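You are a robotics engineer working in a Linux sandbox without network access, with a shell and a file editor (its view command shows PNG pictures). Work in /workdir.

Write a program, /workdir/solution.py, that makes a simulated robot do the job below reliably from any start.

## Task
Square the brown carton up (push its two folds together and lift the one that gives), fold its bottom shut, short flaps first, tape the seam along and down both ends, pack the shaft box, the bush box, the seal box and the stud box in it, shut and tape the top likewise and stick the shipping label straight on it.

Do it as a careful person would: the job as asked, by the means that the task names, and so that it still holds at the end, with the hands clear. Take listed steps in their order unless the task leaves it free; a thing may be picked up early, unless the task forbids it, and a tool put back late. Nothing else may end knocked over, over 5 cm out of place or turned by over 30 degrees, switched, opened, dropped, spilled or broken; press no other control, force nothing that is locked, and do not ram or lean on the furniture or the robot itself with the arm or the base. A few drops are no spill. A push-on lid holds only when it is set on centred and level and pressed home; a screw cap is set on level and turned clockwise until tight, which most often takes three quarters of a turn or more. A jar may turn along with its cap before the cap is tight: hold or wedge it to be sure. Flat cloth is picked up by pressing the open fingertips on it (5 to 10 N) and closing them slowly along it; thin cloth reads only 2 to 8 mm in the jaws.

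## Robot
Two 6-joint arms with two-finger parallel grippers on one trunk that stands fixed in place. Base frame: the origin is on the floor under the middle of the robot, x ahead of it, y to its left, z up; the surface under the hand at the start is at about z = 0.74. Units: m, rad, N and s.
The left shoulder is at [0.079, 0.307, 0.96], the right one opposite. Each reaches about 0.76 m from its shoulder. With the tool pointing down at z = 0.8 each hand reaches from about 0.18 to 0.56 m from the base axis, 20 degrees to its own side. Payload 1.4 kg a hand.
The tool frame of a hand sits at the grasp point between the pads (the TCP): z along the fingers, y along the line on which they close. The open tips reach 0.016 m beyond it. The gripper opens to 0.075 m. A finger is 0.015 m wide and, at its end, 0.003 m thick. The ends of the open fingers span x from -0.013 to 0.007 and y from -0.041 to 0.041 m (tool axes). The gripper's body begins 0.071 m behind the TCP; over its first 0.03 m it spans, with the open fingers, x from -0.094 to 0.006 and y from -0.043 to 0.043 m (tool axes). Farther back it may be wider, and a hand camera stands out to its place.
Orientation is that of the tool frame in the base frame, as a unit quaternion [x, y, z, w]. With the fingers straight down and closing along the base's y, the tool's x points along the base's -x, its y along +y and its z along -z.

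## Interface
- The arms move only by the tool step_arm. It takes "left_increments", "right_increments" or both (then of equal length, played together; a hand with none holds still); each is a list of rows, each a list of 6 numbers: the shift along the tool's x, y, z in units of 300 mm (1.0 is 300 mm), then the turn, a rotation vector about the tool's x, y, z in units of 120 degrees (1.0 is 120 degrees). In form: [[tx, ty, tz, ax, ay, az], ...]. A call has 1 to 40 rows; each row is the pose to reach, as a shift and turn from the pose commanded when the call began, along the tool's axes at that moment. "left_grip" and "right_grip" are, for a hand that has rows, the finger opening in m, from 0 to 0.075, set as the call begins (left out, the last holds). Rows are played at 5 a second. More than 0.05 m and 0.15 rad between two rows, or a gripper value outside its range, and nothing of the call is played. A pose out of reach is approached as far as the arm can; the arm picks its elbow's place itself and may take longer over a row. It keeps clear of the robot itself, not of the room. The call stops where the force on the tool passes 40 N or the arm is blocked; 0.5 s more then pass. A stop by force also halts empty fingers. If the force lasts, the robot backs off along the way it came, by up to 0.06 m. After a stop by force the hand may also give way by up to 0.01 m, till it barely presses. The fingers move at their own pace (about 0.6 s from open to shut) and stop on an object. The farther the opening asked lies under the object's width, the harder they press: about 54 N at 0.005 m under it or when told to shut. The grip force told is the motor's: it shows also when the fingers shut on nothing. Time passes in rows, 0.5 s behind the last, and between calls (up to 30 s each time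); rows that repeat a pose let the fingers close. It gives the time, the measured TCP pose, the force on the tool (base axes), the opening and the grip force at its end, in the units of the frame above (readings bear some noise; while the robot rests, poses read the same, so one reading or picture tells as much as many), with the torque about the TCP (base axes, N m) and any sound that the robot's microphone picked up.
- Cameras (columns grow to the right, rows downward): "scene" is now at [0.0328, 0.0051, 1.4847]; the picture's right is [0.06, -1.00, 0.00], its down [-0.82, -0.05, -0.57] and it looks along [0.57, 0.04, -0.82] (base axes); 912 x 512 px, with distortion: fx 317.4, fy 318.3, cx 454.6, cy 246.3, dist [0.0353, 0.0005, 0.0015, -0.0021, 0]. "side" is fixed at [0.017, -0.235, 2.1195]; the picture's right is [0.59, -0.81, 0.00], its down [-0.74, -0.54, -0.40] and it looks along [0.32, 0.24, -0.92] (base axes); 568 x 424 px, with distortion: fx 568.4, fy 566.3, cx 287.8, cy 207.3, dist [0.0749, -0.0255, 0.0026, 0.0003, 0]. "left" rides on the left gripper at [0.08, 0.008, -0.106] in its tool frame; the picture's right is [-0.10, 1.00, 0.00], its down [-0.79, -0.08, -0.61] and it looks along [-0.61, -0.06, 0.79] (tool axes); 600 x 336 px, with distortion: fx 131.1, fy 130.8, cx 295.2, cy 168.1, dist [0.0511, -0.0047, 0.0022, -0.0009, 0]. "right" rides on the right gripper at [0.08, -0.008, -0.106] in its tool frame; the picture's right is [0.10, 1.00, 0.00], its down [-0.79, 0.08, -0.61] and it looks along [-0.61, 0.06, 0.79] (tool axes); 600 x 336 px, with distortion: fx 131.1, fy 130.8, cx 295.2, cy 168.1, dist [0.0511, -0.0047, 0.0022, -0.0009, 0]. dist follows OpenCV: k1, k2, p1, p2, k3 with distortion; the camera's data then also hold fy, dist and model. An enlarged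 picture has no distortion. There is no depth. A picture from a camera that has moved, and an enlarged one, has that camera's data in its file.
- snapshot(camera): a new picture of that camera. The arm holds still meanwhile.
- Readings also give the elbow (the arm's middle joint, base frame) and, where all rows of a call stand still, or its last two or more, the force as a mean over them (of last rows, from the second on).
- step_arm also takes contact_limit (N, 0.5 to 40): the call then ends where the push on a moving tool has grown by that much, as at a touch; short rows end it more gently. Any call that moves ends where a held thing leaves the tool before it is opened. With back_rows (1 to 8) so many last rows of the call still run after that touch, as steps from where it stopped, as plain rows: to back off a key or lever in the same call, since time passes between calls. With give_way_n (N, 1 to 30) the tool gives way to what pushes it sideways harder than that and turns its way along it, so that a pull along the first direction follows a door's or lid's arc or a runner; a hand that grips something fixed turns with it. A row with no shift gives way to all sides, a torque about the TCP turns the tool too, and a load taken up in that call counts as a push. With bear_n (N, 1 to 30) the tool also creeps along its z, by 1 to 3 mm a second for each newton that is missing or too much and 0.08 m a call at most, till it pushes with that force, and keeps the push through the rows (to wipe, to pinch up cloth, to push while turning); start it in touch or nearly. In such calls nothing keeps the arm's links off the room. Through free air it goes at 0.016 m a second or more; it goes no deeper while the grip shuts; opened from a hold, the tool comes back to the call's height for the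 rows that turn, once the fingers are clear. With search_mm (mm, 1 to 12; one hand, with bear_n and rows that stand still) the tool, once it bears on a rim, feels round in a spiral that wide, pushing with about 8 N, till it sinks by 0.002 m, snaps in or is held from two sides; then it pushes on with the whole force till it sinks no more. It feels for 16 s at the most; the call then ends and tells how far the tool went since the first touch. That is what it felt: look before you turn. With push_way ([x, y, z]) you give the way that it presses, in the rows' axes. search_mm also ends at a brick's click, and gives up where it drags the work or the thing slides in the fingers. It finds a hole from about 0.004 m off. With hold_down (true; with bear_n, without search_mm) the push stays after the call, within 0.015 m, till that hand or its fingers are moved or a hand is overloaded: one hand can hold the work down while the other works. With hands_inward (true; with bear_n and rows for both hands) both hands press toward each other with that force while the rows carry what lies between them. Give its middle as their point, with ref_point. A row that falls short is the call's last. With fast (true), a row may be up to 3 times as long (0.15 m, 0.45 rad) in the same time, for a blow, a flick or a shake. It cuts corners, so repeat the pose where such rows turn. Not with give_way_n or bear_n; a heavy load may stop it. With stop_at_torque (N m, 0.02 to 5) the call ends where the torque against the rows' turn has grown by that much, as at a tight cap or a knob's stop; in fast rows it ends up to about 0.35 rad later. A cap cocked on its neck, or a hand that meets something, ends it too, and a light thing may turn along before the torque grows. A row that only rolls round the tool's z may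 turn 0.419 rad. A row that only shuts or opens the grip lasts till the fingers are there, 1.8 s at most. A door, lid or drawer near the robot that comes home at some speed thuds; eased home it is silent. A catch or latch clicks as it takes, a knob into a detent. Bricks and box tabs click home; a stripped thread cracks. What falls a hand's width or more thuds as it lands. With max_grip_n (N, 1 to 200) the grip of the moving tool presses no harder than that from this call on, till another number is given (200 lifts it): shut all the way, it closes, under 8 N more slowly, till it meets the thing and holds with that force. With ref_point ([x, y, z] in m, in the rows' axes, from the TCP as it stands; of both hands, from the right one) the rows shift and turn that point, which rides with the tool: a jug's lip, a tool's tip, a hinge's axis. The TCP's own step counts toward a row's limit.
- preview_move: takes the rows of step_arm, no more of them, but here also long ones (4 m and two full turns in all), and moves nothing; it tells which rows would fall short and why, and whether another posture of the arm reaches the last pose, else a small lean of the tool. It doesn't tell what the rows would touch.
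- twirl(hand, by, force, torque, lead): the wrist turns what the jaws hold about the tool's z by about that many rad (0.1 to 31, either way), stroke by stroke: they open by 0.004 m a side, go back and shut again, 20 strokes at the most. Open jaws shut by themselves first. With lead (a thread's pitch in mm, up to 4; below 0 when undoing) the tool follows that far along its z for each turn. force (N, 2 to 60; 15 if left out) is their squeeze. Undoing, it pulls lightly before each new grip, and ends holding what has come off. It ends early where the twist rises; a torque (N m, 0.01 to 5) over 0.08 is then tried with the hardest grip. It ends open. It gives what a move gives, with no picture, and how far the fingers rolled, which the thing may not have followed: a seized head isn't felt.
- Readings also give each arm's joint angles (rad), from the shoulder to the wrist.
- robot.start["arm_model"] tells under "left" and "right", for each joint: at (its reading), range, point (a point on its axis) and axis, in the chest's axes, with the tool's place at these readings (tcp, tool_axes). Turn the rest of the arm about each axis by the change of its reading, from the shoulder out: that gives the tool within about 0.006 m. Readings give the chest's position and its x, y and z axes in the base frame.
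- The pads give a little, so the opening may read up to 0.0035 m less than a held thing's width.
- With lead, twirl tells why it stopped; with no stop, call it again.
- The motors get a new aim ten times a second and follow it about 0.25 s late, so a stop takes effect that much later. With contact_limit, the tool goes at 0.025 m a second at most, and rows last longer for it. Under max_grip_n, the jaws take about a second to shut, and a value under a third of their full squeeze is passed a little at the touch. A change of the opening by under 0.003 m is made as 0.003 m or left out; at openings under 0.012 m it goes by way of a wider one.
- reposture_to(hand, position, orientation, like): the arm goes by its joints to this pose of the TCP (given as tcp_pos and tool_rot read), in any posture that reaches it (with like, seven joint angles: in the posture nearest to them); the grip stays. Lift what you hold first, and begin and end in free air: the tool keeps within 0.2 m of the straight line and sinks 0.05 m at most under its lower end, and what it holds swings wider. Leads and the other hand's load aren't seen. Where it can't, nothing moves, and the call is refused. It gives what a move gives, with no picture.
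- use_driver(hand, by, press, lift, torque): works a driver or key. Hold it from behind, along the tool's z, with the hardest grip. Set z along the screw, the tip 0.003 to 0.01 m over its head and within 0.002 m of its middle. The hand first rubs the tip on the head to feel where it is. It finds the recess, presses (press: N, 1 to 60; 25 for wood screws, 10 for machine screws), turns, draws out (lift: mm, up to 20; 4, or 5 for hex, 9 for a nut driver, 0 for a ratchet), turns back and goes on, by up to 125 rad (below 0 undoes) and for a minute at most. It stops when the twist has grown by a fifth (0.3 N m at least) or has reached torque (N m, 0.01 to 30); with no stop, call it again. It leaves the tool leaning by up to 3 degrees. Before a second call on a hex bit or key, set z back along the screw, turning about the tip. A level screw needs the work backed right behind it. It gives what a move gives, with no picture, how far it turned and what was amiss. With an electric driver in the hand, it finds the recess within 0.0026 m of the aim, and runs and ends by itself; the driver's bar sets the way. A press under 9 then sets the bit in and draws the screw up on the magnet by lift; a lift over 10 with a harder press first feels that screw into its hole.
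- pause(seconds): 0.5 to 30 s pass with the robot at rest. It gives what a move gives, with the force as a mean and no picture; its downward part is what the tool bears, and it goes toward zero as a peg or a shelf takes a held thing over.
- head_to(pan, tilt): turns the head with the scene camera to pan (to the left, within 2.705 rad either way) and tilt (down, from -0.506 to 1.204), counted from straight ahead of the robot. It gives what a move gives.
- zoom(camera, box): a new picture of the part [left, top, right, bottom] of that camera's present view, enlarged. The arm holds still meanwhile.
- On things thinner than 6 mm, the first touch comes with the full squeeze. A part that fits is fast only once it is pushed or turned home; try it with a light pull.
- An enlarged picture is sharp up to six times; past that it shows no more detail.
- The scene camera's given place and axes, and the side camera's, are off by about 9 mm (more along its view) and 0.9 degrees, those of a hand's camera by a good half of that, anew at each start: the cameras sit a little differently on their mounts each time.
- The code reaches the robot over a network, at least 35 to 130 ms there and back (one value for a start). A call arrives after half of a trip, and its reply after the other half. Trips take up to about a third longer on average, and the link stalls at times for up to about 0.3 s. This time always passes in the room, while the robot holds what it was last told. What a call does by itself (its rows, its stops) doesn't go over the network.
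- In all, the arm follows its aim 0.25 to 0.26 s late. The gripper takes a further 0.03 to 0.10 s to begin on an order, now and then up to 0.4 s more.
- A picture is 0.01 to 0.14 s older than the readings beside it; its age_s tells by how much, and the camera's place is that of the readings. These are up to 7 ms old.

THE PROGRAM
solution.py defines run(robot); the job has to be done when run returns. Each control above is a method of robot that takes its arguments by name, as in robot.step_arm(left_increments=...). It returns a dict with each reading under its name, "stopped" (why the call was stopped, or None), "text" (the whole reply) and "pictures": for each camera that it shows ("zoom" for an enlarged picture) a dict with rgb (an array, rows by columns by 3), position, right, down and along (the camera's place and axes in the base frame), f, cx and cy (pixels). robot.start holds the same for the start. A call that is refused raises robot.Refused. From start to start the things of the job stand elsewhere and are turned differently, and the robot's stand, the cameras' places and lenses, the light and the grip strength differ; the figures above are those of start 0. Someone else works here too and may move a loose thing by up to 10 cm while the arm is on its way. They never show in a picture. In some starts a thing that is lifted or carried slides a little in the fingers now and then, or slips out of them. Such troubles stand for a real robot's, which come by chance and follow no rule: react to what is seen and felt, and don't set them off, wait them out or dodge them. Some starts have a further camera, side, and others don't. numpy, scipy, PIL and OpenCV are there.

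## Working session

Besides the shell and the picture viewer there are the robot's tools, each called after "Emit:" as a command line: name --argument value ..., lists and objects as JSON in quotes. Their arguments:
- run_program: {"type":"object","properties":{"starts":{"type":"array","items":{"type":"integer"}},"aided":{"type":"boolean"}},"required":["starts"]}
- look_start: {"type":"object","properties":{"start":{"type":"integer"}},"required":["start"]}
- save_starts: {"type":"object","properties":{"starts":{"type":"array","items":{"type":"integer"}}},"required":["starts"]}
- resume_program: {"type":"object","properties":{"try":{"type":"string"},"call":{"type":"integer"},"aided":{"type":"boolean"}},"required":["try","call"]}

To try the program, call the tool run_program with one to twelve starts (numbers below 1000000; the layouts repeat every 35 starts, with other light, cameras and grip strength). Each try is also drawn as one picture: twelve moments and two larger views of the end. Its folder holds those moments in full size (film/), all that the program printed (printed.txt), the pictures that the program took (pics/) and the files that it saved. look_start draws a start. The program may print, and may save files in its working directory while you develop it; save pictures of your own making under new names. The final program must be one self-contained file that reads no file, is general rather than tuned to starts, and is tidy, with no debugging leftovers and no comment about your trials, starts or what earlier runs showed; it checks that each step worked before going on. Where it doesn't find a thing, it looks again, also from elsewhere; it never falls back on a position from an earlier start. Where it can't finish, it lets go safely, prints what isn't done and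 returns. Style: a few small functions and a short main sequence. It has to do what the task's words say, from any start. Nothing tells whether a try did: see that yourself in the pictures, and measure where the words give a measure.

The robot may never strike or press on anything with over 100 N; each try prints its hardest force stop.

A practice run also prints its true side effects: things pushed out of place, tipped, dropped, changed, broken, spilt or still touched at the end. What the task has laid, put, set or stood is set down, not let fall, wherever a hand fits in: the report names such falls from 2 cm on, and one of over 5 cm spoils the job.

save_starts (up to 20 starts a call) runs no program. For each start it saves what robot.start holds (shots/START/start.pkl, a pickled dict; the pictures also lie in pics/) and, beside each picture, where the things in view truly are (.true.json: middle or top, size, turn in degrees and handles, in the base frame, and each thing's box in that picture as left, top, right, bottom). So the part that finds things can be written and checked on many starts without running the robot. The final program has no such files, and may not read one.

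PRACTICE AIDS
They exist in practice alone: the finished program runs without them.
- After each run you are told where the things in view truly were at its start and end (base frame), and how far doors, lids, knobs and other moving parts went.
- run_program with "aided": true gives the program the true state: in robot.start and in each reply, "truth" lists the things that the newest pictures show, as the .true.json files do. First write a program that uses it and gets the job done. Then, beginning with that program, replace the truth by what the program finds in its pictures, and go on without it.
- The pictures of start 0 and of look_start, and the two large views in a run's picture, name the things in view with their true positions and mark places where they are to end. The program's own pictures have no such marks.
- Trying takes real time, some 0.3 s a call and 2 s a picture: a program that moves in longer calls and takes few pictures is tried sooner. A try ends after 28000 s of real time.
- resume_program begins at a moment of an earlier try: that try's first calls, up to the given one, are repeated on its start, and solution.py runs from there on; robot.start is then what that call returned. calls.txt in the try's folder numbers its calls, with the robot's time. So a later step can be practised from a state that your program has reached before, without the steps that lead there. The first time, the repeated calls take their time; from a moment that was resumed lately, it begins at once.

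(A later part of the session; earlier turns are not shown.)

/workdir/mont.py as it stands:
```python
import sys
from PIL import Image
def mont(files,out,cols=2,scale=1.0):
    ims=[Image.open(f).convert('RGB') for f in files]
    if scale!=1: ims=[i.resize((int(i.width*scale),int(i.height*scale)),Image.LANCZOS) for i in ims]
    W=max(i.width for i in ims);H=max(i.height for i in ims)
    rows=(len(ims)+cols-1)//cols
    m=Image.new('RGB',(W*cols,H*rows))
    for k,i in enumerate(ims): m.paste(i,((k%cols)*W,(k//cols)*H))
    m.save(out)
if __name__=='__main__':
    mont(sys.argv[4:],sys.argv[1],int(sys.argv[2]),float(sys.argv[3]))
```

```bash
cd /workdir; ls runs/087_start162/pics | tail -32 | tr '\n' ' '; echo; ls runs/087_start167/pics | tr '\n' ' '; echo; ls runs/087_start170/pics | tr '\n' ' '; echo; cat dev/cases.py | head -40; cat dev/debug.py
```

```text
388_zoom.json 388_zoom.png 389_zoom.json 389_zoom.png 390_zoom.json 390_zoom.png 392_scene.json 392_scene.png 393_scene.json 393_scene.png 394_zoom.json 394_zoom.png 395_scene.json 395_scene.png 396_zoom.json 396_zoom.png 397_zoom.json 397_zoom.png 399_right.json 399_right.png 405_zoom.json 405_zoom.png 406_scene.json 406_scene.png 415_zoom.json 415_zoom.png 417_right.json 417_right.png 423_zoom.json 423_zoom.png 424_scene.json 424_scene.png 
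000_left.json 000_left.png 000_right.json 000_right.png 000_scene.json 000_scene.png 000_side.json 000_side.png 007_scene.json 007_scene.png 009_scene.json 009_scene.png 010_scene.json 010_scene.png 011_zoom.json 011_zoom.png 012_scene.json 012_scene.png 013_zoom.json 013_zoom.png 014_scene.json 014_scene.png 015_zoom.json 015_zoom.png 016_scene.json 016_scene.png 017_zoom.json 017_zoom.png 018_scene.json 018_scene.png 019_zoom.json 019_zoom.png 020_scene.json 020_scene.png 021_zoom.json 021_zoom.png 022_scene.json 022_scene.png 023_zoom.json 023_zoom.png 024_zoom.json 024_zoom.png 027_right.json 027_right.png 041_zoom.json 041_zoom.png 044_zoom.json 044_zoom.png 047_right.json 047_right.png 062_zoom.json 062_zoom.png 064_zoom.json 064_zoom.png 065_zoom.json 065_zoom.png 066_zoom.json 066_zoom.png 067_zoom.json 067_zoom.png 086_zoom.json 086_zoom.png 087_zoom.json 087_zoom.png 090_zoom.json 090_zoom.png 091_zoom.json 091_zoom.png 092_zoom.json 092_zoom.png 093_zoom.json 093_zoom.png 095_left.json 095_left.png 108_zoom.json 108_zoom.png 111_zoom.json 111_zoom.png 112_zoom.json 112_zoom.png 113_zoom.json 113_zoom.png 114_zoom.json 114_zoom.png 116_left.json 116_left.png 128_zoom.json 128_zoom.png 130_zoom.json 130_zoom.png 131_zoom.json 131_zoom.png 132_zoom.json 132_zoom.png 133_zoom.json 133_zoom.png 134_zoom.json 134_zoom.png 135_zoom.json 135_zoom.png 136_zoom.json 136_zoom.png 137_zoom.json 137_zoom.png 138_zoom.json 138_zoom.png 139_zoom.json 139_zoom.png 140_zoom.json 140_zoom.png 142_zoom.json 142_zoom.png 156_zoom.json 156_zoom.png 157_zoom.json 157_zoom.png 158_zoom.json 158_zoom.png 160_zoom.json 160_zoom.png 161_zoom.json 161_zoom.png 162_zoom.json 162_zoom.png 163_zoom.json 163_zoom.png 164_zoom.json 164_zoom.png 188_zoom.json 188_zoom.png 189_zoom.json 189_zoom.png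 194_zoom.json 194_zoom.png 199_zoom.json 199_zoom.png 203_zoom.json 203_zoom.png 205_zoom.json 205_zoom.png 209_zoom.json 209_zoom.png 214_zoom.json 214_zoom.png 219_zoom.json 219_zoom.png 223_zoom.json 223_zoom.png 229_zoom.json 229_zoom.png 234_zoom.json 234_zoom.png 239_zoom.json 239_zoom.png 246_zoom.json 246_zoom.png 247_scene.json 247_scene.png 248_zoom.json 248_zoom.png 249_zoom.json 249_zoom.png 250_zoom.json 250_zoom.png 251_scene.json 251_scene.png 252_zoom.json 252_zoom.png 253_zoom.json 253_zoom.png 269_zoom.json 269_zoom.png 275_zoom.json 275_zoom.png 280_zoom.json 280_zoom.png 288_zoom.json 288_zoom.png 293_zoom.json 293_zoom.png 303_zoom.json 303_zoom.png 304_zoom.json 304_zoom.png 306_right.json 306_right.png 312_zoom.json 312_zoom.png 315_zoom.json 315_zoom.png 321_zoom.json 321_zoom.png 323_zoom.json 323_zoom.png 326_zoom.json 326_zoom.png 327_zoom.json 327_zoom.png 331_zoom.json 331_zoom.png 336_zoom.json 336_zoom.png 339_zoom.json 339_zoom.png 342_zoom.json 342_zoom.png 347_zoom.json 347_zoom.png 348_zoom.json 348_zoom.png 352_zoom.json 352_zoom.png 360_scene.json 360_scene.png 374_zoom.json 374_zoom.png 376_right.json 376_right.png 382_zoom.json 382_zoom.png 384_zoom.json 384_zoom.png 385_scene.json 385_scene.png 386_zoom.json 386_zoom.png 389_zoom.json 389_zoom.png 394_zoom.json 394_zoom.png 396_zoom.json 396_zoom.png 400_zoom.json 400_zoom.png 401_zoom.json 401_zoom.png 406_zoom.json 406_zoom.png 411_zoom.json 411_zoom.png 416_zoom.json 416_zoom.png 418_zoom.json 418_zoom.png 421_zoom.json 421_zoom.png 426_zoom.json 426_zoom.png 428_zoom.json 428_zoom.png 431_zoom.json 431_zoom.png 438_zoom.json 438_zoom.png 440_zoom.json 440_zoom.png 441_zoom.json 441_zoom.png 443_zoom.json 443_zoom.png 447_zoom.json 447_zoom.png 449_zoom.json 449_zoom.png 453_zoom.json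 453_zoom.png 456_zoom.json 456_zoom.png 461_zoom.json 461_zoom.png 463_scene.json 463_scene.png 477_zoom.json 477_zoom.png 479_right.json 479_right.png 486_zoom.json 486_zoom.png 489_zoom.json 489_zoom.png 494_zoom.json 494_zoom.png 496_zoom.json 496_zoom.png 500_zoom.json 500_zoom.png 501_zoom.json 501_zoom.png 505_zoom.json 505_zoom.png 511_zoom.json 511_zoom.png 516_zoom.json 516_zoom.png 521_zoom.json 521_zoom.png 526_zoom.json 526_zoom.png 528_zoom.json 528_zoom.png 532_zoom.json 532_zoom.png 535_scene.json 535_scene.png 
000_left.json 000_left.png 000_right.json 000_right.png 000_scene.json 000_scene.png 000_side.json 000_side.png 007_scene.json 007_scene.png 009_scene.json 009_scene.png 010_scene.json 010_scene.png 011_zoom.json 011_zoom.png 012_scene.json 012_scene.png 013_zoom.json 013_zoom.png 014_scene.json 014_scene.png 015_zoom.json 015_zoom.png 016_scene.json 016_scene.png 017_zoom.json 017_zoom.png 018_scene.json 018_scene.png 019_zoom.json 019_zoom.png 020_scene.json 020_scene.png 021_zoom.json 021_zoom.png 022_scene.json 022_scene.png 023_zoom.json 023_zoom.png 024_zoom.json 024_zoom.png 027_right.json 027_right.png 041_zoom.json 041_zoom.png 044_zoom.json 044_zoom.png 048_right.json 048_right.png 063_zoom.json 063_zoom.png 065_zoom.json 065_zoom.png 066_zoom.json 066_zoom.png 067_zoom.json 067_zoom.png 068_zoom.json 068_zoom.png 085_zoom.json 085_zoom.png 086_zoom.json 086_zoom.png 088_zoom.json 088_zoom.png 089_zoom.json 089_zoom.png 090_zoom.json 090_zoom.png 091_zoom.json 091_zoom.png 094_left.json 094_left.png 107_zoom.json 107_zoom.png 109_zoom.json 109_zoom.png 110_zoom.json 110_zoom.png 111_zoom.json 111_zoom.png 112_zoom.json 112_zoom.png 115_left.json 115_left.png 126_zoom.json 126_zoom.png 127_zoom.json 127_zoom.png 128_zoom.json 128_zoom.png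 129_zoom.json 129_zoom.png 132_zoom.json 132_zoom.png 144_zoom.json 144_zoom.png 147_zoom.json 147_zoom.png 148_zoom.json 148_zoom.png 149_zoom.json 149_zoom.png 150_scene.json 150_scene.png 151_zoom.json 151_zoom.png 152_zoom.json 152_zoom.png 153_zoom.json 153_zoom.png 154_zoom.json 154_zoom.png 155_zoom.json 155_zoom.png 156_zoom.json 156_zoom.png 157_zoom.json 157_zoom.png 158_zoom.json 158_zoom.png 159_zoom.json 159_zoom.png 160_zoom.json 160_zoom.png 183_zoom.json 183_zoom.png 184_zoom.json 184_zoom.png 189_zoom.json 189_zoom.png 194_zoom.json 194_zoom.png 199_zoom.json 199_zoom.png 200_zoom.json 200_zoom.png 207_zoom.json 207_zoom.png 212_zoom.json 212_zoom.png 217_zoom.json 217_zoom.png 222_zoom.json 222_zoom.png 229_zoom.json 229_zoom.png 230_zoom.json 230_zoom.png 245_zoom.json 245_zoom.png 252_zoom.json 252_zoom.png 257_zoom.json 257_zoom.png 264_zoom.json 264_zoom.png 270_zoom.json 270_zoom.png 280_zoom.json 280_zoom.png 281_zoom.json 281_zoom.png 283_right.json 283_right.png 289_zoom.json 289_zoom.png 292_zoom.json 292_zoom.png 298_zoom.json 298_zoom.png 300_zoom.json 300_zoom.png 303_zoom.json 303_zoom.png 304_zoom.json 304_zoom.png 308_zoom.json 308_zoom.png 313_zoom.json 313_zoom.png 317_zoom.json 317_zoom.png 319_zoom.json 319_zoom.png 324_zoom.json 324_zoom.png 326_zoom.json 326_zoom.png 329_zoom.json 329_zoom.png 334_zoom.json 334_zoom.png 336_zoom.json 336_zoom.png 337_zoom.json 337_zoom.png 340_zoom.json 340_zoom.png 341_zoom.json 341_zoom.png 343_zoom.json 343_zoom.png 345_zoom.json 345_zoom.png 348_zoom.json 348_zoom.png 350_zoom.json 350_zoom.png 355_zoom.json 355_zoom.png 360_zoom.json 360_zoom.png 363_zoom.json 363_zoom.png 366_zoom.json 366_zoom.png 371_zoom.json 371_zoom.png 376_zoom.json 376_zoom.png 385_zoom.json 385_zoom.png 395_zoom.json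 395_zoom.png 396_zoom.json 396_zoom.png 397_scene.json 397_scene.png 400_zoom.json 400_zoom.png 402_right.json 402_right.png 408_zoom.json 408_zoom.png 411_zoom.json 411_zoom.png 416_zoom.json 416_zoom.png 418_zoom.json 418_zoom.png 419_scene.json 419_scene.png 430_zoom.json 430_zoom.png 432_right.json 432_right.png 438_zoom.json 438_zoom.png 442_zoom.json 442_zoom.png 447_zoom.json 447_zoom.png 449_zoom.json 449_zoom.png 450_scene.json 450_scene.png 
import pickle, sys, glob
from PIL import Image
def cases(run):
    out = []
    with open(f'/workdir/runs/{run}/cases.pk', 'rb') as f:
        while True:
            try: out.append(pickle.load(f))
            except EOFError: return out
if __name__ == '__main__':
    files = []
    for a in sys.argv[1:]:
        run, calls = a.split(':')
        for c in cases(run):
            if str(c[1]) in calls.split(',') or c[0] in calls.split(','):
                fn = f'/tmp/c_{run}_{c[1]}.png'; Image.fromarray(c[2]['rgb']).save(fn); files.append(fn)
    print(' '.join(files))


# ---- development only
import pickle, time, traceback
from PIL import Image
np.set_printoptions(precision=3, suppress=True, linewidth=200)
T0, CAP = time.time(), 6500
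def log(*a): print(*a, file=open('o.txt', 'a'))
def shot(rig, name, camera='scene'):
    Image.fromarray(rig.call('snapshot', camera=camera)['pictures'][camera]['rgb']).save(name + '.png')
_call = Rig.call
def call(self, name, **k):
    if time.time() - T0 > CAP: raise SystemExit
    self.n = getattr(self, 'n', 0) + 1; r = _call(self, name, **k)
    for camera, picture in (r.get('pictures') or {}).items():
        self.picture = picture
        if camera == 'left': self.left_picture = picture
    short = [v for a, v in r.items() if 'out of reach' in a]
    if r.get('stopped') or short: log('  STOP', self.n, str(r['stopped'])[:100], [x[:100] for x in short])
    return r
Rig.call = call
def keep_case(rig, name, picture, extra=None):
    with open('cases.pk', 'ab') as f: pickle.dump((name, rig.n, picture, dict(getattr(rig, 'seen', {})), {h: (rig.at(h), rig.opening(h)) for h in HANDS}, extra, (rig.mount, rig.grey)), f)
def keep_match(looks, view, values, quality, shown):
    name = next(k for k, v in LOOKS.items() if v is looks); keep_case(RIG, 'fit ' + name, RIG.picture, (values, quality, shown)); return f'{name} @{RIG.n}'
def keep_plate(*a): return ''
for _name in ('truth', 'flaps', 'true_shear', 'turn_report', 'roller_report'): globals().setdefault(_name, lambda *a: '')
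def run(robot):
    try: run_(robot)
    except SystemExit: log('TIME CAP')
def run_(robot):
    global STEPS, RIG
    RIG = rig = Rig(robot); states = {}
    if 'choose' in globals(): STEPS = choose(rig) or STEPS
    if FROM:
        states = {k: v for k, v in pickle.load(open(f'/workdir/runs/{FROM}/steps.pk', 'rb')).items() if k <= FIRST}
        state = pickle.loads(states[FIRST]); state['now'].update(rig.now); rig.__dict__.update(state)
    def keep(i):
        states[i] = pickle.dumps({**{k: v for k, v in rig.__dict__.items() if k not in ('robot', 'picture', 'left_picture')}, 'now': {k: v for k, v in rig.now.items() if k not in ('pictures', 'text')}})
        pickle.dump(states, open('steps.pk', 'wb'))
    for i, (name, step) in list(enumerate(STEPS))[FIRST:LAST + 1]:
        keep(i); log(f'== {i} {name}: call {getattr(rig, "n", 0)} t {rig.now["time"]:.0f} cpu {time.process_time():.0f} real {time.time() - T0:.0f}')
        try: attempt(rig, step)
        except Exception:
            log(traceback.format_exc()[-900:]); shot(rig, f'fail{i}')
            try: let_go(rig)
            except Exception: log(traceback.format_exc()[-400:]); return
            if i < 9 or time.time() - T0 > 5000: return
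    keep(i + 1); log(f'== {i + 1} end: call {rig.n} t {rig.now["time"]:.0f} real {time.time() - T0:.0f}')
    if 'extra' in globals(): extra(rig)
IDS = {0: (0.715, 0.474), 1: (0.628, 0.256), 2: (0.681, 0.296), 3: (0.618, 0.419), 4: (0.514, 0.372), 5: (0.657, 0.217), 6: (0.479, 0.432), 7: (0.678, 0.203), 8: (0.653, 0.43), 9: (0.573, 0.331), 10: (0.731, 0.395), 11: (0.6, 0.187), 12: (0.474, 0.52), 13: (0.656, 0.513), 14: (0.576, 0.382), 15: (0.595, 0.473), 16: (0.575, 0.201), 17: (0.651, 0.368), 18: (0.563, 0.183), 19: (0.605, 0.214), 20: (0.662, 0.332), 21: (0.704, 0.321), 22: (0.412, 0.265), 23: (0.738, 0.358), 24: (0.559, 0.278), 25: (0.53, 0.38), 26: (0.72, 0.479), 27: (0.393, 0.534), 28: (0.616, 0.397), 29: (0.576, 0.41), 30: (0.654, 0.459), 31: (0.648, 0.315), 32: (0.541, 0.229), 33: (0.555, 0.318), 34: (0.573, 0.582)}
def layout(rig):
    c = truth(rig)['shaft box']['centre'][:2]; return min(IDS, key=lambda s: np.hypot(*np.subtract(IDS[s], c)))
```

```bash
cd /workdir; f=$(python3 dev/cases.py 087_start162:245,255 087_start167:277,287 087_start170:255,265); echo $f; python3 mont.py v/a.png 2 0.9 $f; cat dev/aid.py | head -90
```

```text
/tmp/c_087_start162_245.png /tmp/c_087_start162_255.png /tmp/c_087_start167_277.png /tmp/c_087_start167_287.png /tmp/c_087_start170_255.png /tmp/c_087_start170_265.png


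# ---- aided perception
def truth(rig, snap=True, at=None, radius=0.2):
    seen = rig.__dict__.setdefault('seen', {})
    t = {x['name'].replace('brown carton ', ''): x for x in rig.now.get('truth', [])}
    if any('wall' in k for k in t):
        for k in [k for k in seen if 'wall' in k]: del seen[k]
    seen.update(t)
    return seen
_plain = Rig.call
def _keeping(self, name, **k):
    truth(self); r = _plain(self, name, **k); truth(self); return r
Rig.call = _keeping
def true_tube(t):
    est = []
    for k in ('left wall', 'right wall', 'back wall'):
        if k not in t: continue
        x = t[k]; c = np.array(x['centre']); a = unit(x['axis']); d = c - x['pivot']; d = unit(d - (d @ a) * a)
        if k == 'back wall': s = 180 - x['now']; l = d; w = turn(a, s - 180) @ l; c = c - 0.087 * w
        else: s = x['now']; w = d if k == 'right wall' else -d; l = turn(a, 180 - s) @ w; c = c + 0.122 * l * (1 if k == 'right wall' else -1)
        est.append(np.r_[c, a, l, w, s])
    if not est: return None
    e = np.mean(est, 0); return dict(c=e[:3], a=unit(e[3:6]), l=unit(e[6:9]), w=unit(e[9:12]), s=e[12])
def true_pose(x): return flat(*x['centre'][:2], x['yaw'], x['foot_top_z'][0])
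def flaps(t): return ' '.join(f"{''.join(w[0] for w in k.split())}={x['now']:.0f}" for k, x in sorted(t.items()) if 'now' in x and abs(x['now']) > 2)
def true_flaps(rig, C, end):
    out = {}
    for k, x in rig.seen.items():
        if k.endswith(end + ' flap'):
            p = put(np.linalg.inv(C), x['pivot'])
            if p[2] > 0.05 and np.linalg.norm(p[:2]) < 0.14: out[('left' if p[1] > 0 else 'right') if k[0] in 'lr' else ('far' if p[0] > 0 else 'near')] = x['now']
    return out
def true_carton(rig, lying=False):
    f = true_tube(rig.seen); C = flat(*f['c'][:2], np.degrees(np.arctan2(-f['l'][0], f['l'][1])))
    return (C @ pose([0, 0.087 * np.cos(np.radians(f['s'])), 0]) if lying else C), f
def true_shear(rig):
    f = true_tube(truth(rig)); return round(f['s'], 1) if f else -1
def off(A, B, period=180): return np.round(np.r_[1000 * (A - B)[:3, 3], wrap(yaw_of(A) - yaw_of(B), period)], 1)
def bad(e, mm, deg): return np.linalg.norm(e[:3]) > mm or abs(e[3]) > deg
def show(T): return f'({T[0, 3]:.3f} {T[1, 3]:.3f} {yaw_of(T):.0f})'
_find, _tube, _carton, _held, _label, _laid, _moved, _packed, _taped, _roller, _turned = find, find_tube, find_carton, find_held_carton, find_label, find_laid_label, has_moved, is_packed, is_taped, find_roller, stands_up
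def guarded(f):
    def g(*a):
        try: f(*a)
        except Exception as e: log('  aid error', repr(e))
    return g
def watch(real, report):
    def f(rig, *a):
        r = real(rig, *a); guarded(report)(rig, r, *a); return r
    return f
def r_find(rig, T, name):
    x = rig.seen.get('red tape gun' if name == 'gun' else name); e = off(T, true_pose(x), 360 if name == 'gun' else 180); log(name, show(true_pose(x)), x['tilt'], 'off', e)
    if bad(e, 18, 12): log('  VISION BAD', name, rig.n)
def r_tube(rig, r):
    C, f = true_carton(rig, True); e = off(r[0], C); log('tube', show(C), round(f['s'], 1), 'off', e, round(r[1] - f['s'], 1))
    if bad(e, 18, 6) or abs(r[1] - f['s']) > 10 or abs(f['a'][2]) > 0.3: log('  VISION BAD tube', rig.n)
def r_carton(rig, T, shape=None):
    shape = rig.shape; C, f = true_carton(rig); e = off(T, C); end = shape.split()[0]; a = true_flaps(rig, C, end)
    log('carton', shape, show(C), round(f['c'][2], 3), round(f['s']), 'off', e, {k: round(v) for k, v in a.items()}, [round(v) for v in rig.flaps.values()], 'skew', round(rig.skew, 1))
    if abs(f['s'] - 90) > 16 or (abs(f['a'][2]) > 0.95) != (shape != 'tipped'): log('  WRONG STATE', rig.n)
    if bad(e, 16, 6): log('  VISION BAD', shape, rig.n)
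    elif end in CREASE and 'shut' not in shape:
        for k, v in a.items():
            if abs(v - rig.flaps[k]) > 16 and not (k in HANDS and max(a.get('far', 0), a.get('near', 0)) > 30 and min(v, rig.flaps[k]) > 76): log('  VISION BAD flap', k, rig.n)
def r_held(rig, T, shape):
    C = true_carton(rig)[0]; e = off(T, C); log('held', show(C), 'off', e)
    if bad(e, 16, 6): log('  VISION BAD held', rig.n)
def true_label(rig, z): x = rig.seen['shipping label']; return flat(*x['centre'][:2], x['yaw'] + 90, z), x
def r_label(rig, T):
    F = true_label(rig, 0.815)[0]; e = off(T, F, 360); log('label', show(F), 'off', e)
    if bad(e, 15, 10): log('  VISION BAD label', rig.n)
def r_laid(rig, T, P):
    F, x = true_label(rig, P[2, 3]); e = None if T is None else off(T, F); log('laid', show(F), x['tilt'], x['foot_top_z'], 'off', e, 'true from aim', off(F, P))
    if T is None or bad(e, 15, 8): log('  VISION BAD laid', rig.n)
def r_moved(rig, r, hand, name):
    x = rig.seen.get('red tape gun' if name == 'gun' else name); d = x and round(1000 * gap(true_pose(x), rig.places[name])[0]); log('has_moved', name, r, d)
    if x and not r and d > 22: log('  VISION BAD moved', rig.n)
def r_packed(rig, r, C, name):
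    keep_case(rig, 'packed ' + name, rig.left_picture, C); case(rig, 'packed', put(C, 0.05 * Z), 0.2); K = true_carton(rig)[0]
    log('  in', *(f"{n[:4]} {np.round(1000 * put(np.linalg.inv(K), rig.seen[n]['centre']))} {round(wrap(rig.seen[n]['yaw'] - yaw_of(K), 180))} {rig.seen[n]['tilt']}" for n in list(BOXES)[:list(BOXES).index(name) + 1]))
    p = put(np.linalg.inv(K), rig.seen[name]['centre']); true = abs(p[0]) < WIDTH and abs(p[1]) < LENGTH; log('is_packed', name, r, true, 'carton moved', off(K, C))
    if r != true: log('  VISION BAD packed', rig.n)
def r_taped(rig, r, end): keep_case(rig, 'taped', rig.picture, rig.places['carton']); log('is_taped', r, true_flaps(rig, rig.places['carton'], end))
def r_turned(rig, r): f = true_carton(rig)[1]; log('stands_up', r, f['a'], round(f['s']))
find, find_tube, find_carton, find_held_carton, find_label, find_laid_label, has_moved, is_packed, is_taped, stands_up = (watch(*p) for p in (
    (_find, r_find), (_tube, r_tube), (_carton, r_carton), (_held, r_held), (_label, r_label), (_laid, r_laid), (_moved, r_moved), (_packed, r_packed), (_taped, r_taped), (_turned, r_turned)))
how_it_lies = watch(how_it_lies, r_turned)
def true_gun(rig):
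    G = rig.at('right') @ np.linalg.inv(TAPING_GRASP)
```

View /workdir/v/a.png

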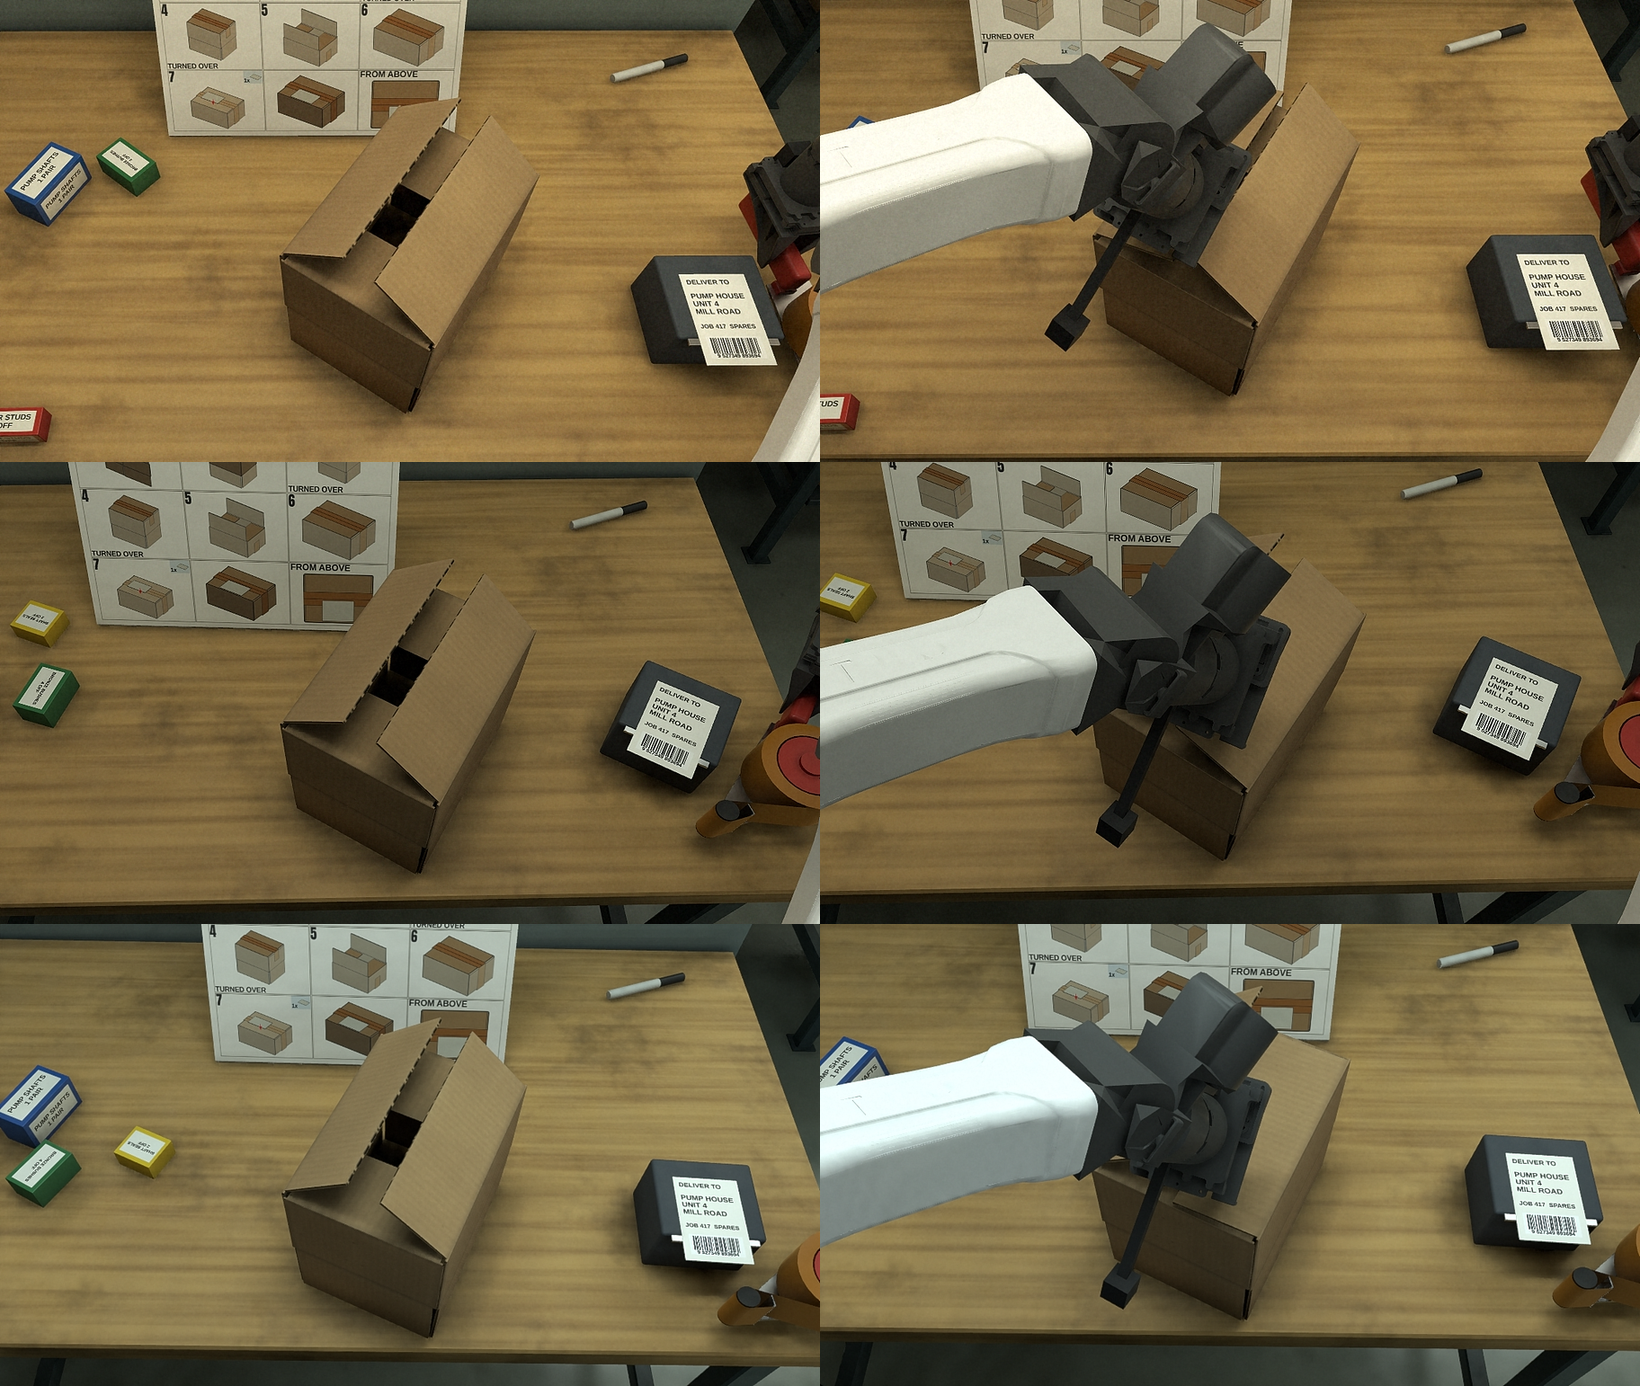

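```bash
cd /workdir; for d in runs/084_start* runs/087_start*; do s=${d#*start}; r=$(basename $d | cut -c1-3); echo "== $r $s"; grep 'hold_down<bring_gun' $d/t.txt | head -7 | sed -E 's/(travel|track)<hold_down<bring_gun//; s/hold_down<bring_gun<persist//; s/ (bw|lbf|rbf|btf|ftf|lw|rw)=[0-9-]+//g; s/red .*//; s/, /,/g' | awk '{$1="";$2="";printf "%s |", $0} END{print ""}' | sed -E 's/,876\]/]/g; s/F\[[^]]*\]o[0-9]+//g; s/\/0 / /g; s/  +/ /g' | cut -c1-420; done 2>/dev/null | grep -B1 'L\[' | grep -v '^--'
```

```text
== 084 105
 C[457,-59]/61 bbf=54 fbf=53 L[4,89,274] | C[456,-58]/61 bbf=54 fbf=53 L[3,87,238] | C[456,-56]/60 bbf=58 fbf=56 L[-3,84,233] | C[458,-56]/60 bbf=65 fbf=62 L[-4,84,225] | C[458,-56]/60 bbf=74 fbf=71 L[-5,84,215] | C[457,-55]/60 bbf=84 fbf=83 L[-5,82,202] | C[457,-55]/60 bbf=90 fbf=90 L[-5,83,192] |
== 084 111
 C[419,-93]/51 bbf=54 fbf=53 L[-2,88,273] | C[419,-93]/51 bbf=54 fbf=53 L[-2,87,237] | C[419,-93]/51 bbf=56 fbf=53 L[-1,84,231] | C[419,-93]/51 bbf=63 fbf=59 L[-2,82,224] | C[418,-95]/51 bbf=70 fbf=68 L[-1,82,215] | C[418,-94]/51 bbf=80 fbf=78 L[-1,81,203] | C[418,-94]/51 bbf=90 fbf=90 L[1,83,188] |
== 084 112
 C[445,-67]/60 bbf=54 fbf=52 L[2,87,273] | C[445,-67]/60 bbf=54 fbf=52 L[2,87,233] | C[444,-68]/60 bbf=56 fbf=52 L[0,86,232] | C[444,-68]/60 bbf=65 fbf=56 L[-4,83,223] | C[444,-67]/60 bbf=73 fbf=63 L[-6,82,213] | C[445,-67]/60 bbf=78 fbf=72 L[-4,82,205] | C[445,-67]/60 bbf=90 fbf=90 L[-2,84,187] |
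== 084 117
 C[425,-86]/55 bbf=54 fbf=53 L[-1,88,277] | C[425,-86]/55 bbf=53 fbf=58 L[-2,86,241] | C[426,-84]/55 bbf=60 fbf=64 L[-5,85,233] | C[426,-84]/55 bbf=71 fbf=72 L[-6,83,223] | C[426,-84]/55 bbf=80 fbf=81 L[-6,82,213] | C[426,-84]/55 bbf=90 fbf=89 L[-6,82,202] | C[426,-84]/55 bbf=90 fbf=89 L[-7,83,201] |
== 084 120
 C[430,-75]/55 bbf=54 fbf=53 L[-1,89,273] | C[430,-75]/55 bbf=54 fbf=53 L[-2,89,237] | C[429,-77]/56 bbf=57 fbf=54 L[4,87,229] | C[429,-77]/56 bbf=63 fbf=58 L[3,82,224] | C[429,-77]/56 bbf=71 fbf=65 L[0,82,214] | C[429,-77]/56 bbf=78 fbf=73 L[-1,82,206] | C[429,-76]/56 bbf=90 fbf=89 L[2,83,188] |
== 084 123
 C[421,-93]/52 bbf=53 fbf=52 L[0,89,273] | C[421,-93]/52 bbf=53 fbf=52 L[-1,88,235] | C[421,-93]/52 bbf=54 fbf=54 L[2,83,232] | C[421,-93]/52 bbf=61 fbf=62 L[3,82,224] | C[421,-93]/52 bbf=69 fbf=70 L[2,82,214] | C[423,-92]/52 bbf=77 fbf=78 L[-1,82,204] | C[423,-92]/52 bbf=89 fbf=90 L[2,83,189] |
== 084 126
 C[507,-25]/59 bbf=53 fbf=52 L[0,85,276] | C[506,-25]/59 bbf=53 fbf=54 L[-1,86,237] | C[507,-23]/58 bbf=56 fbf=58 L[-5,85,232] | C[508,-22]/58 bbf=63 fbf=65 L[-5,84,225] | C[508,-23]/58 bbf=72 fbf=73 L[-6,83,214] | C[508,-23]/58 bbf=80 fbf=82 L[-5,82,204] | C[508,-23]/58 bbf=88 fbf=90 L[-4,82,193] |
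== 084 131
 C[478,-34]/64 bbf=54 fbf=53 L[5,89,272] | C[478,-34]/64 bbf=54 fbf=53 L[4,88,236] | C[478,-34]/64 bbf=56 fbf=53 L[1,86,231] | C[478,-34]/64 bbf=65 fbf=58 L[-3,83,223] | C[478,-34]/65 bbf=71 fbf=65 L[-3,83,215] | C[479,-33]/65 bbf=79 fbf=75 L[-4,84,204] | C[479,-33]/65 bbf=90 fbf=90 L[-1,84,189] |
== 084 87
 C[482,-27]/64 bbf=54 fbf=53 L[2,87,272] | C[482,-27]/64 bbf=54 fbf=57 L[1,88,241] | C[484,-23]/64 bbf=56 fbf=60 L[-6,87,234] | C[484,-23]/63 bbf=68 fbf=70 L[-7,85,222] | C[484,-23]/63 bbf=77 fbf=78 L[-7,84,212] | C[484,-23]/63 bbf=85 fbf=87 L[-8,84,203] | C[484,-23]/63 bbf=90 fbf=90 L[-6,84,196] |
== 084 93
 C[488,-16]/65 bbf=54 fbf=52 L[3,86,275] | C[488,-16]/65 bbf=54 fbf=52 L[2,85,237] | C[488,-16]/65 bbf=55 fbf=54 L[1,81,231] | C[488,-16]/65 bbf=62 fbf=60 L[-1,80,225] | C[488,-16]/65 bbf=69 fbf=68 L[-1,79,216] | C[488,-16]/65 bbf=80 fbf=79 L[0,79,203] | C[488,-16]/65 bbf=90 fbf=90 L[1,80,189] |
== 087 145
 C[450,-69]/58 bbf=53 fbf=52 L[1,90,273] | C[450,-69]/58 bbf=53 fbf=52 L[1,90,236] | C[449,-70]/57 bbf=56 fbf=52 L[3,87,229] | C[450,-69]/57 bbf=62 fbf=56 L[1,83,223] | C[450,-70]/57 bbf=70 fbf=63 L[-1,84,214] | C[450,-70]/57 bbf=75 fbf=70 L[-1,84,207] | C[450,-69]/58 bbf=90 fbf=90 L[3,85,185] |
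== 087 149
 C[422,-92]/53 bbf=54 fbf=53 L[-2,89,276] | C[422,-92]/53 bbf=54 fbf=53 L[-1,89,236] | C[421,-93]/54 bbf=56 fbf=53 L[-1,85,233] | C[421,-93]/53 bbf=64 fbf=62 L[-2,82,223] | C[421,-93]/53 bbf=72 fbf=70 L[-2,82,214] | C[421,-93]/53 bbf=79 fbf=78 L[-2,81,204] | C[421,-93]/53 bbf=90 fbf=90 L[0,82,190] |
== 087 151
 C[411,-94]/52 bbf=53 fbf=52 L[0,90,278] | C[411,-94]/52 bbf=53 fbf=52 L[0,89,240] | C[411,-94]/52 bbf=55 fbf=52 L[0,86,234] | C[413,-92]/53 bbf=66 fbf=61 L[-4,83,222] | C[413,-92]/53 bbf=71 fbf=66 L[-5,83,216] | C[412,-93]/52 bbf=81 fbf=78 L[-3,82,203] | C[412,-92]/52 bbf=90 fbf=90 L[-2,83,190] |
== 087 153
 C[478,-29]/66 bbf=53 fbf=52 L[2,88,272] | C[478,-29]/66 bbf=53 fbf=52 L[2,88,235] | C[478,-29]/66 bbf=56 fbf=52 L[1,87,231] | C[478,-29]/66 bbf=64 fbf=56 L[-2,85,223] | C[478,-29]/66 bbf=72 fbf=63 L[-3,84,213] | C[478,-30]/66 bbf=78 fbf=72 L[-1,83,205] | C[478,-30]/66 bbf=90 fbf=88 L[1,84,187] |
== 087 159
 C[417,-91]/50 bbf=53 fbf=52 L[-2,88,272] | C[416,-91]/50 bbf=53 fbf=54 L[-1,87,237] | C[417,-90]/50 bbf=57 fbf=57 L[-5,84,234] | C[417,-90]/50 bbf=65 fbf=65 L[-4,83,226] | C[417,-90]/50 bbf=75 fbf=75 L[-4,82,214] | C[417,-90]/50 bbf=85 fbf=85 L[-5,82,202] | C[417,-90]/50 bbf=90 fbf=90 L[-4,83,194] |
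== 087 162
 C[428,-102]/56 bbf=54 fbf=52 L[0,91,274] | C[425,-106]/57 bbf=53 fbf=52 L[7,89,237] | C[425,-106]/57 bbf=53 fbf=52 L[6,89,227] | C[425,-107]/58 bbf=61 fbf=52 L[7,88,221] | C[424,-109]/58 bbf=71 fbf=52 L[9,87,214] | C[425,-106]/58 bbf=71 fbf=52 L[9,86,213] | C[433,-95]/58/1 bbf=76 fbf=52 L[5,88,204] |
== 087 164
 C[408,-108]/51 bbf=53 fbf=48 L[-2,86,274] | C[408,-108]/51 bbf=53 fbf=48 L[-2,86,235] | C[406,-110]/52 bbf=56 fbf=48 L[4,83,230] | C[406,-110]/52 bbf=63 fbf=52 L[2,81,222] | C[407,-110]/52 bbf=69 fbf=57 L[0,81,214] | C[407,-109]/52 bbf=76 fbf=65 L[-2,80,205] | C[407,-109]/52 bbf=90 fbf=88 L[2,82,183] |
== 087 167
 C[446,-70]/58 bbf=54 fbf=53 L[0,88,275] | C[446,-70]/58 bbf=54 fbf=53 L[0,87,238] | C[446,-70]/58 bbf=58 fbf=53 L[-4,87,230] | C[446,-68]/58 bbf=54 fbf=53 L[-4,89,217] | C[446,-67]/58 bbf=54 fbf=57 L[-8,82,210] | C[447,-58]/55 bbf=54 fbf=59 L[-19,79,202] | C[443,-64,878]/55/1 bbf=54 fbf=65 L[-17,79,197] |
== 087 169
 C[454,-62]/57 bbf=54 fbf=52 L[1,84,273] | C[456,-60]/57 bbf=54 fbf=56 L[-2,84,239] | C[456,-59]/56 bbf=59 fbf=61 L[-4,83,234] | C[456,-59]/56 bbf=69 fbf=71 L[-5,82,223] | C[456,-59]/56 bbf=77 fbf=78 L[-3,81,215] | C[456,-59]/56 bbf=88 fbf=88 L[-4,81,203] | C[456,-59]/56 bbf=90 fbf=90 L[-4,81,198] |
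== 087 170
 C[480,-37]/66 bbf=54 fbf=53 L[2,89,274] | C[480,-37]/66 bbf=54 fbf=53 L[1,88,237] | C[480,-38]/66 bbf=56 fbf=53 L[-1,87,230] | C[482,-36]/65 bbf=65 fbf=53 L[-5,87,219] | C[482,-36]/65 bbf=54 fbf=58 L[-5,88,208] | C[481,-32]/64 bbf=54 fbf=63 L[-11,84,201] | C[481,-32]/64 bbf=53 fbf=90 L[-6,86,180] |
```

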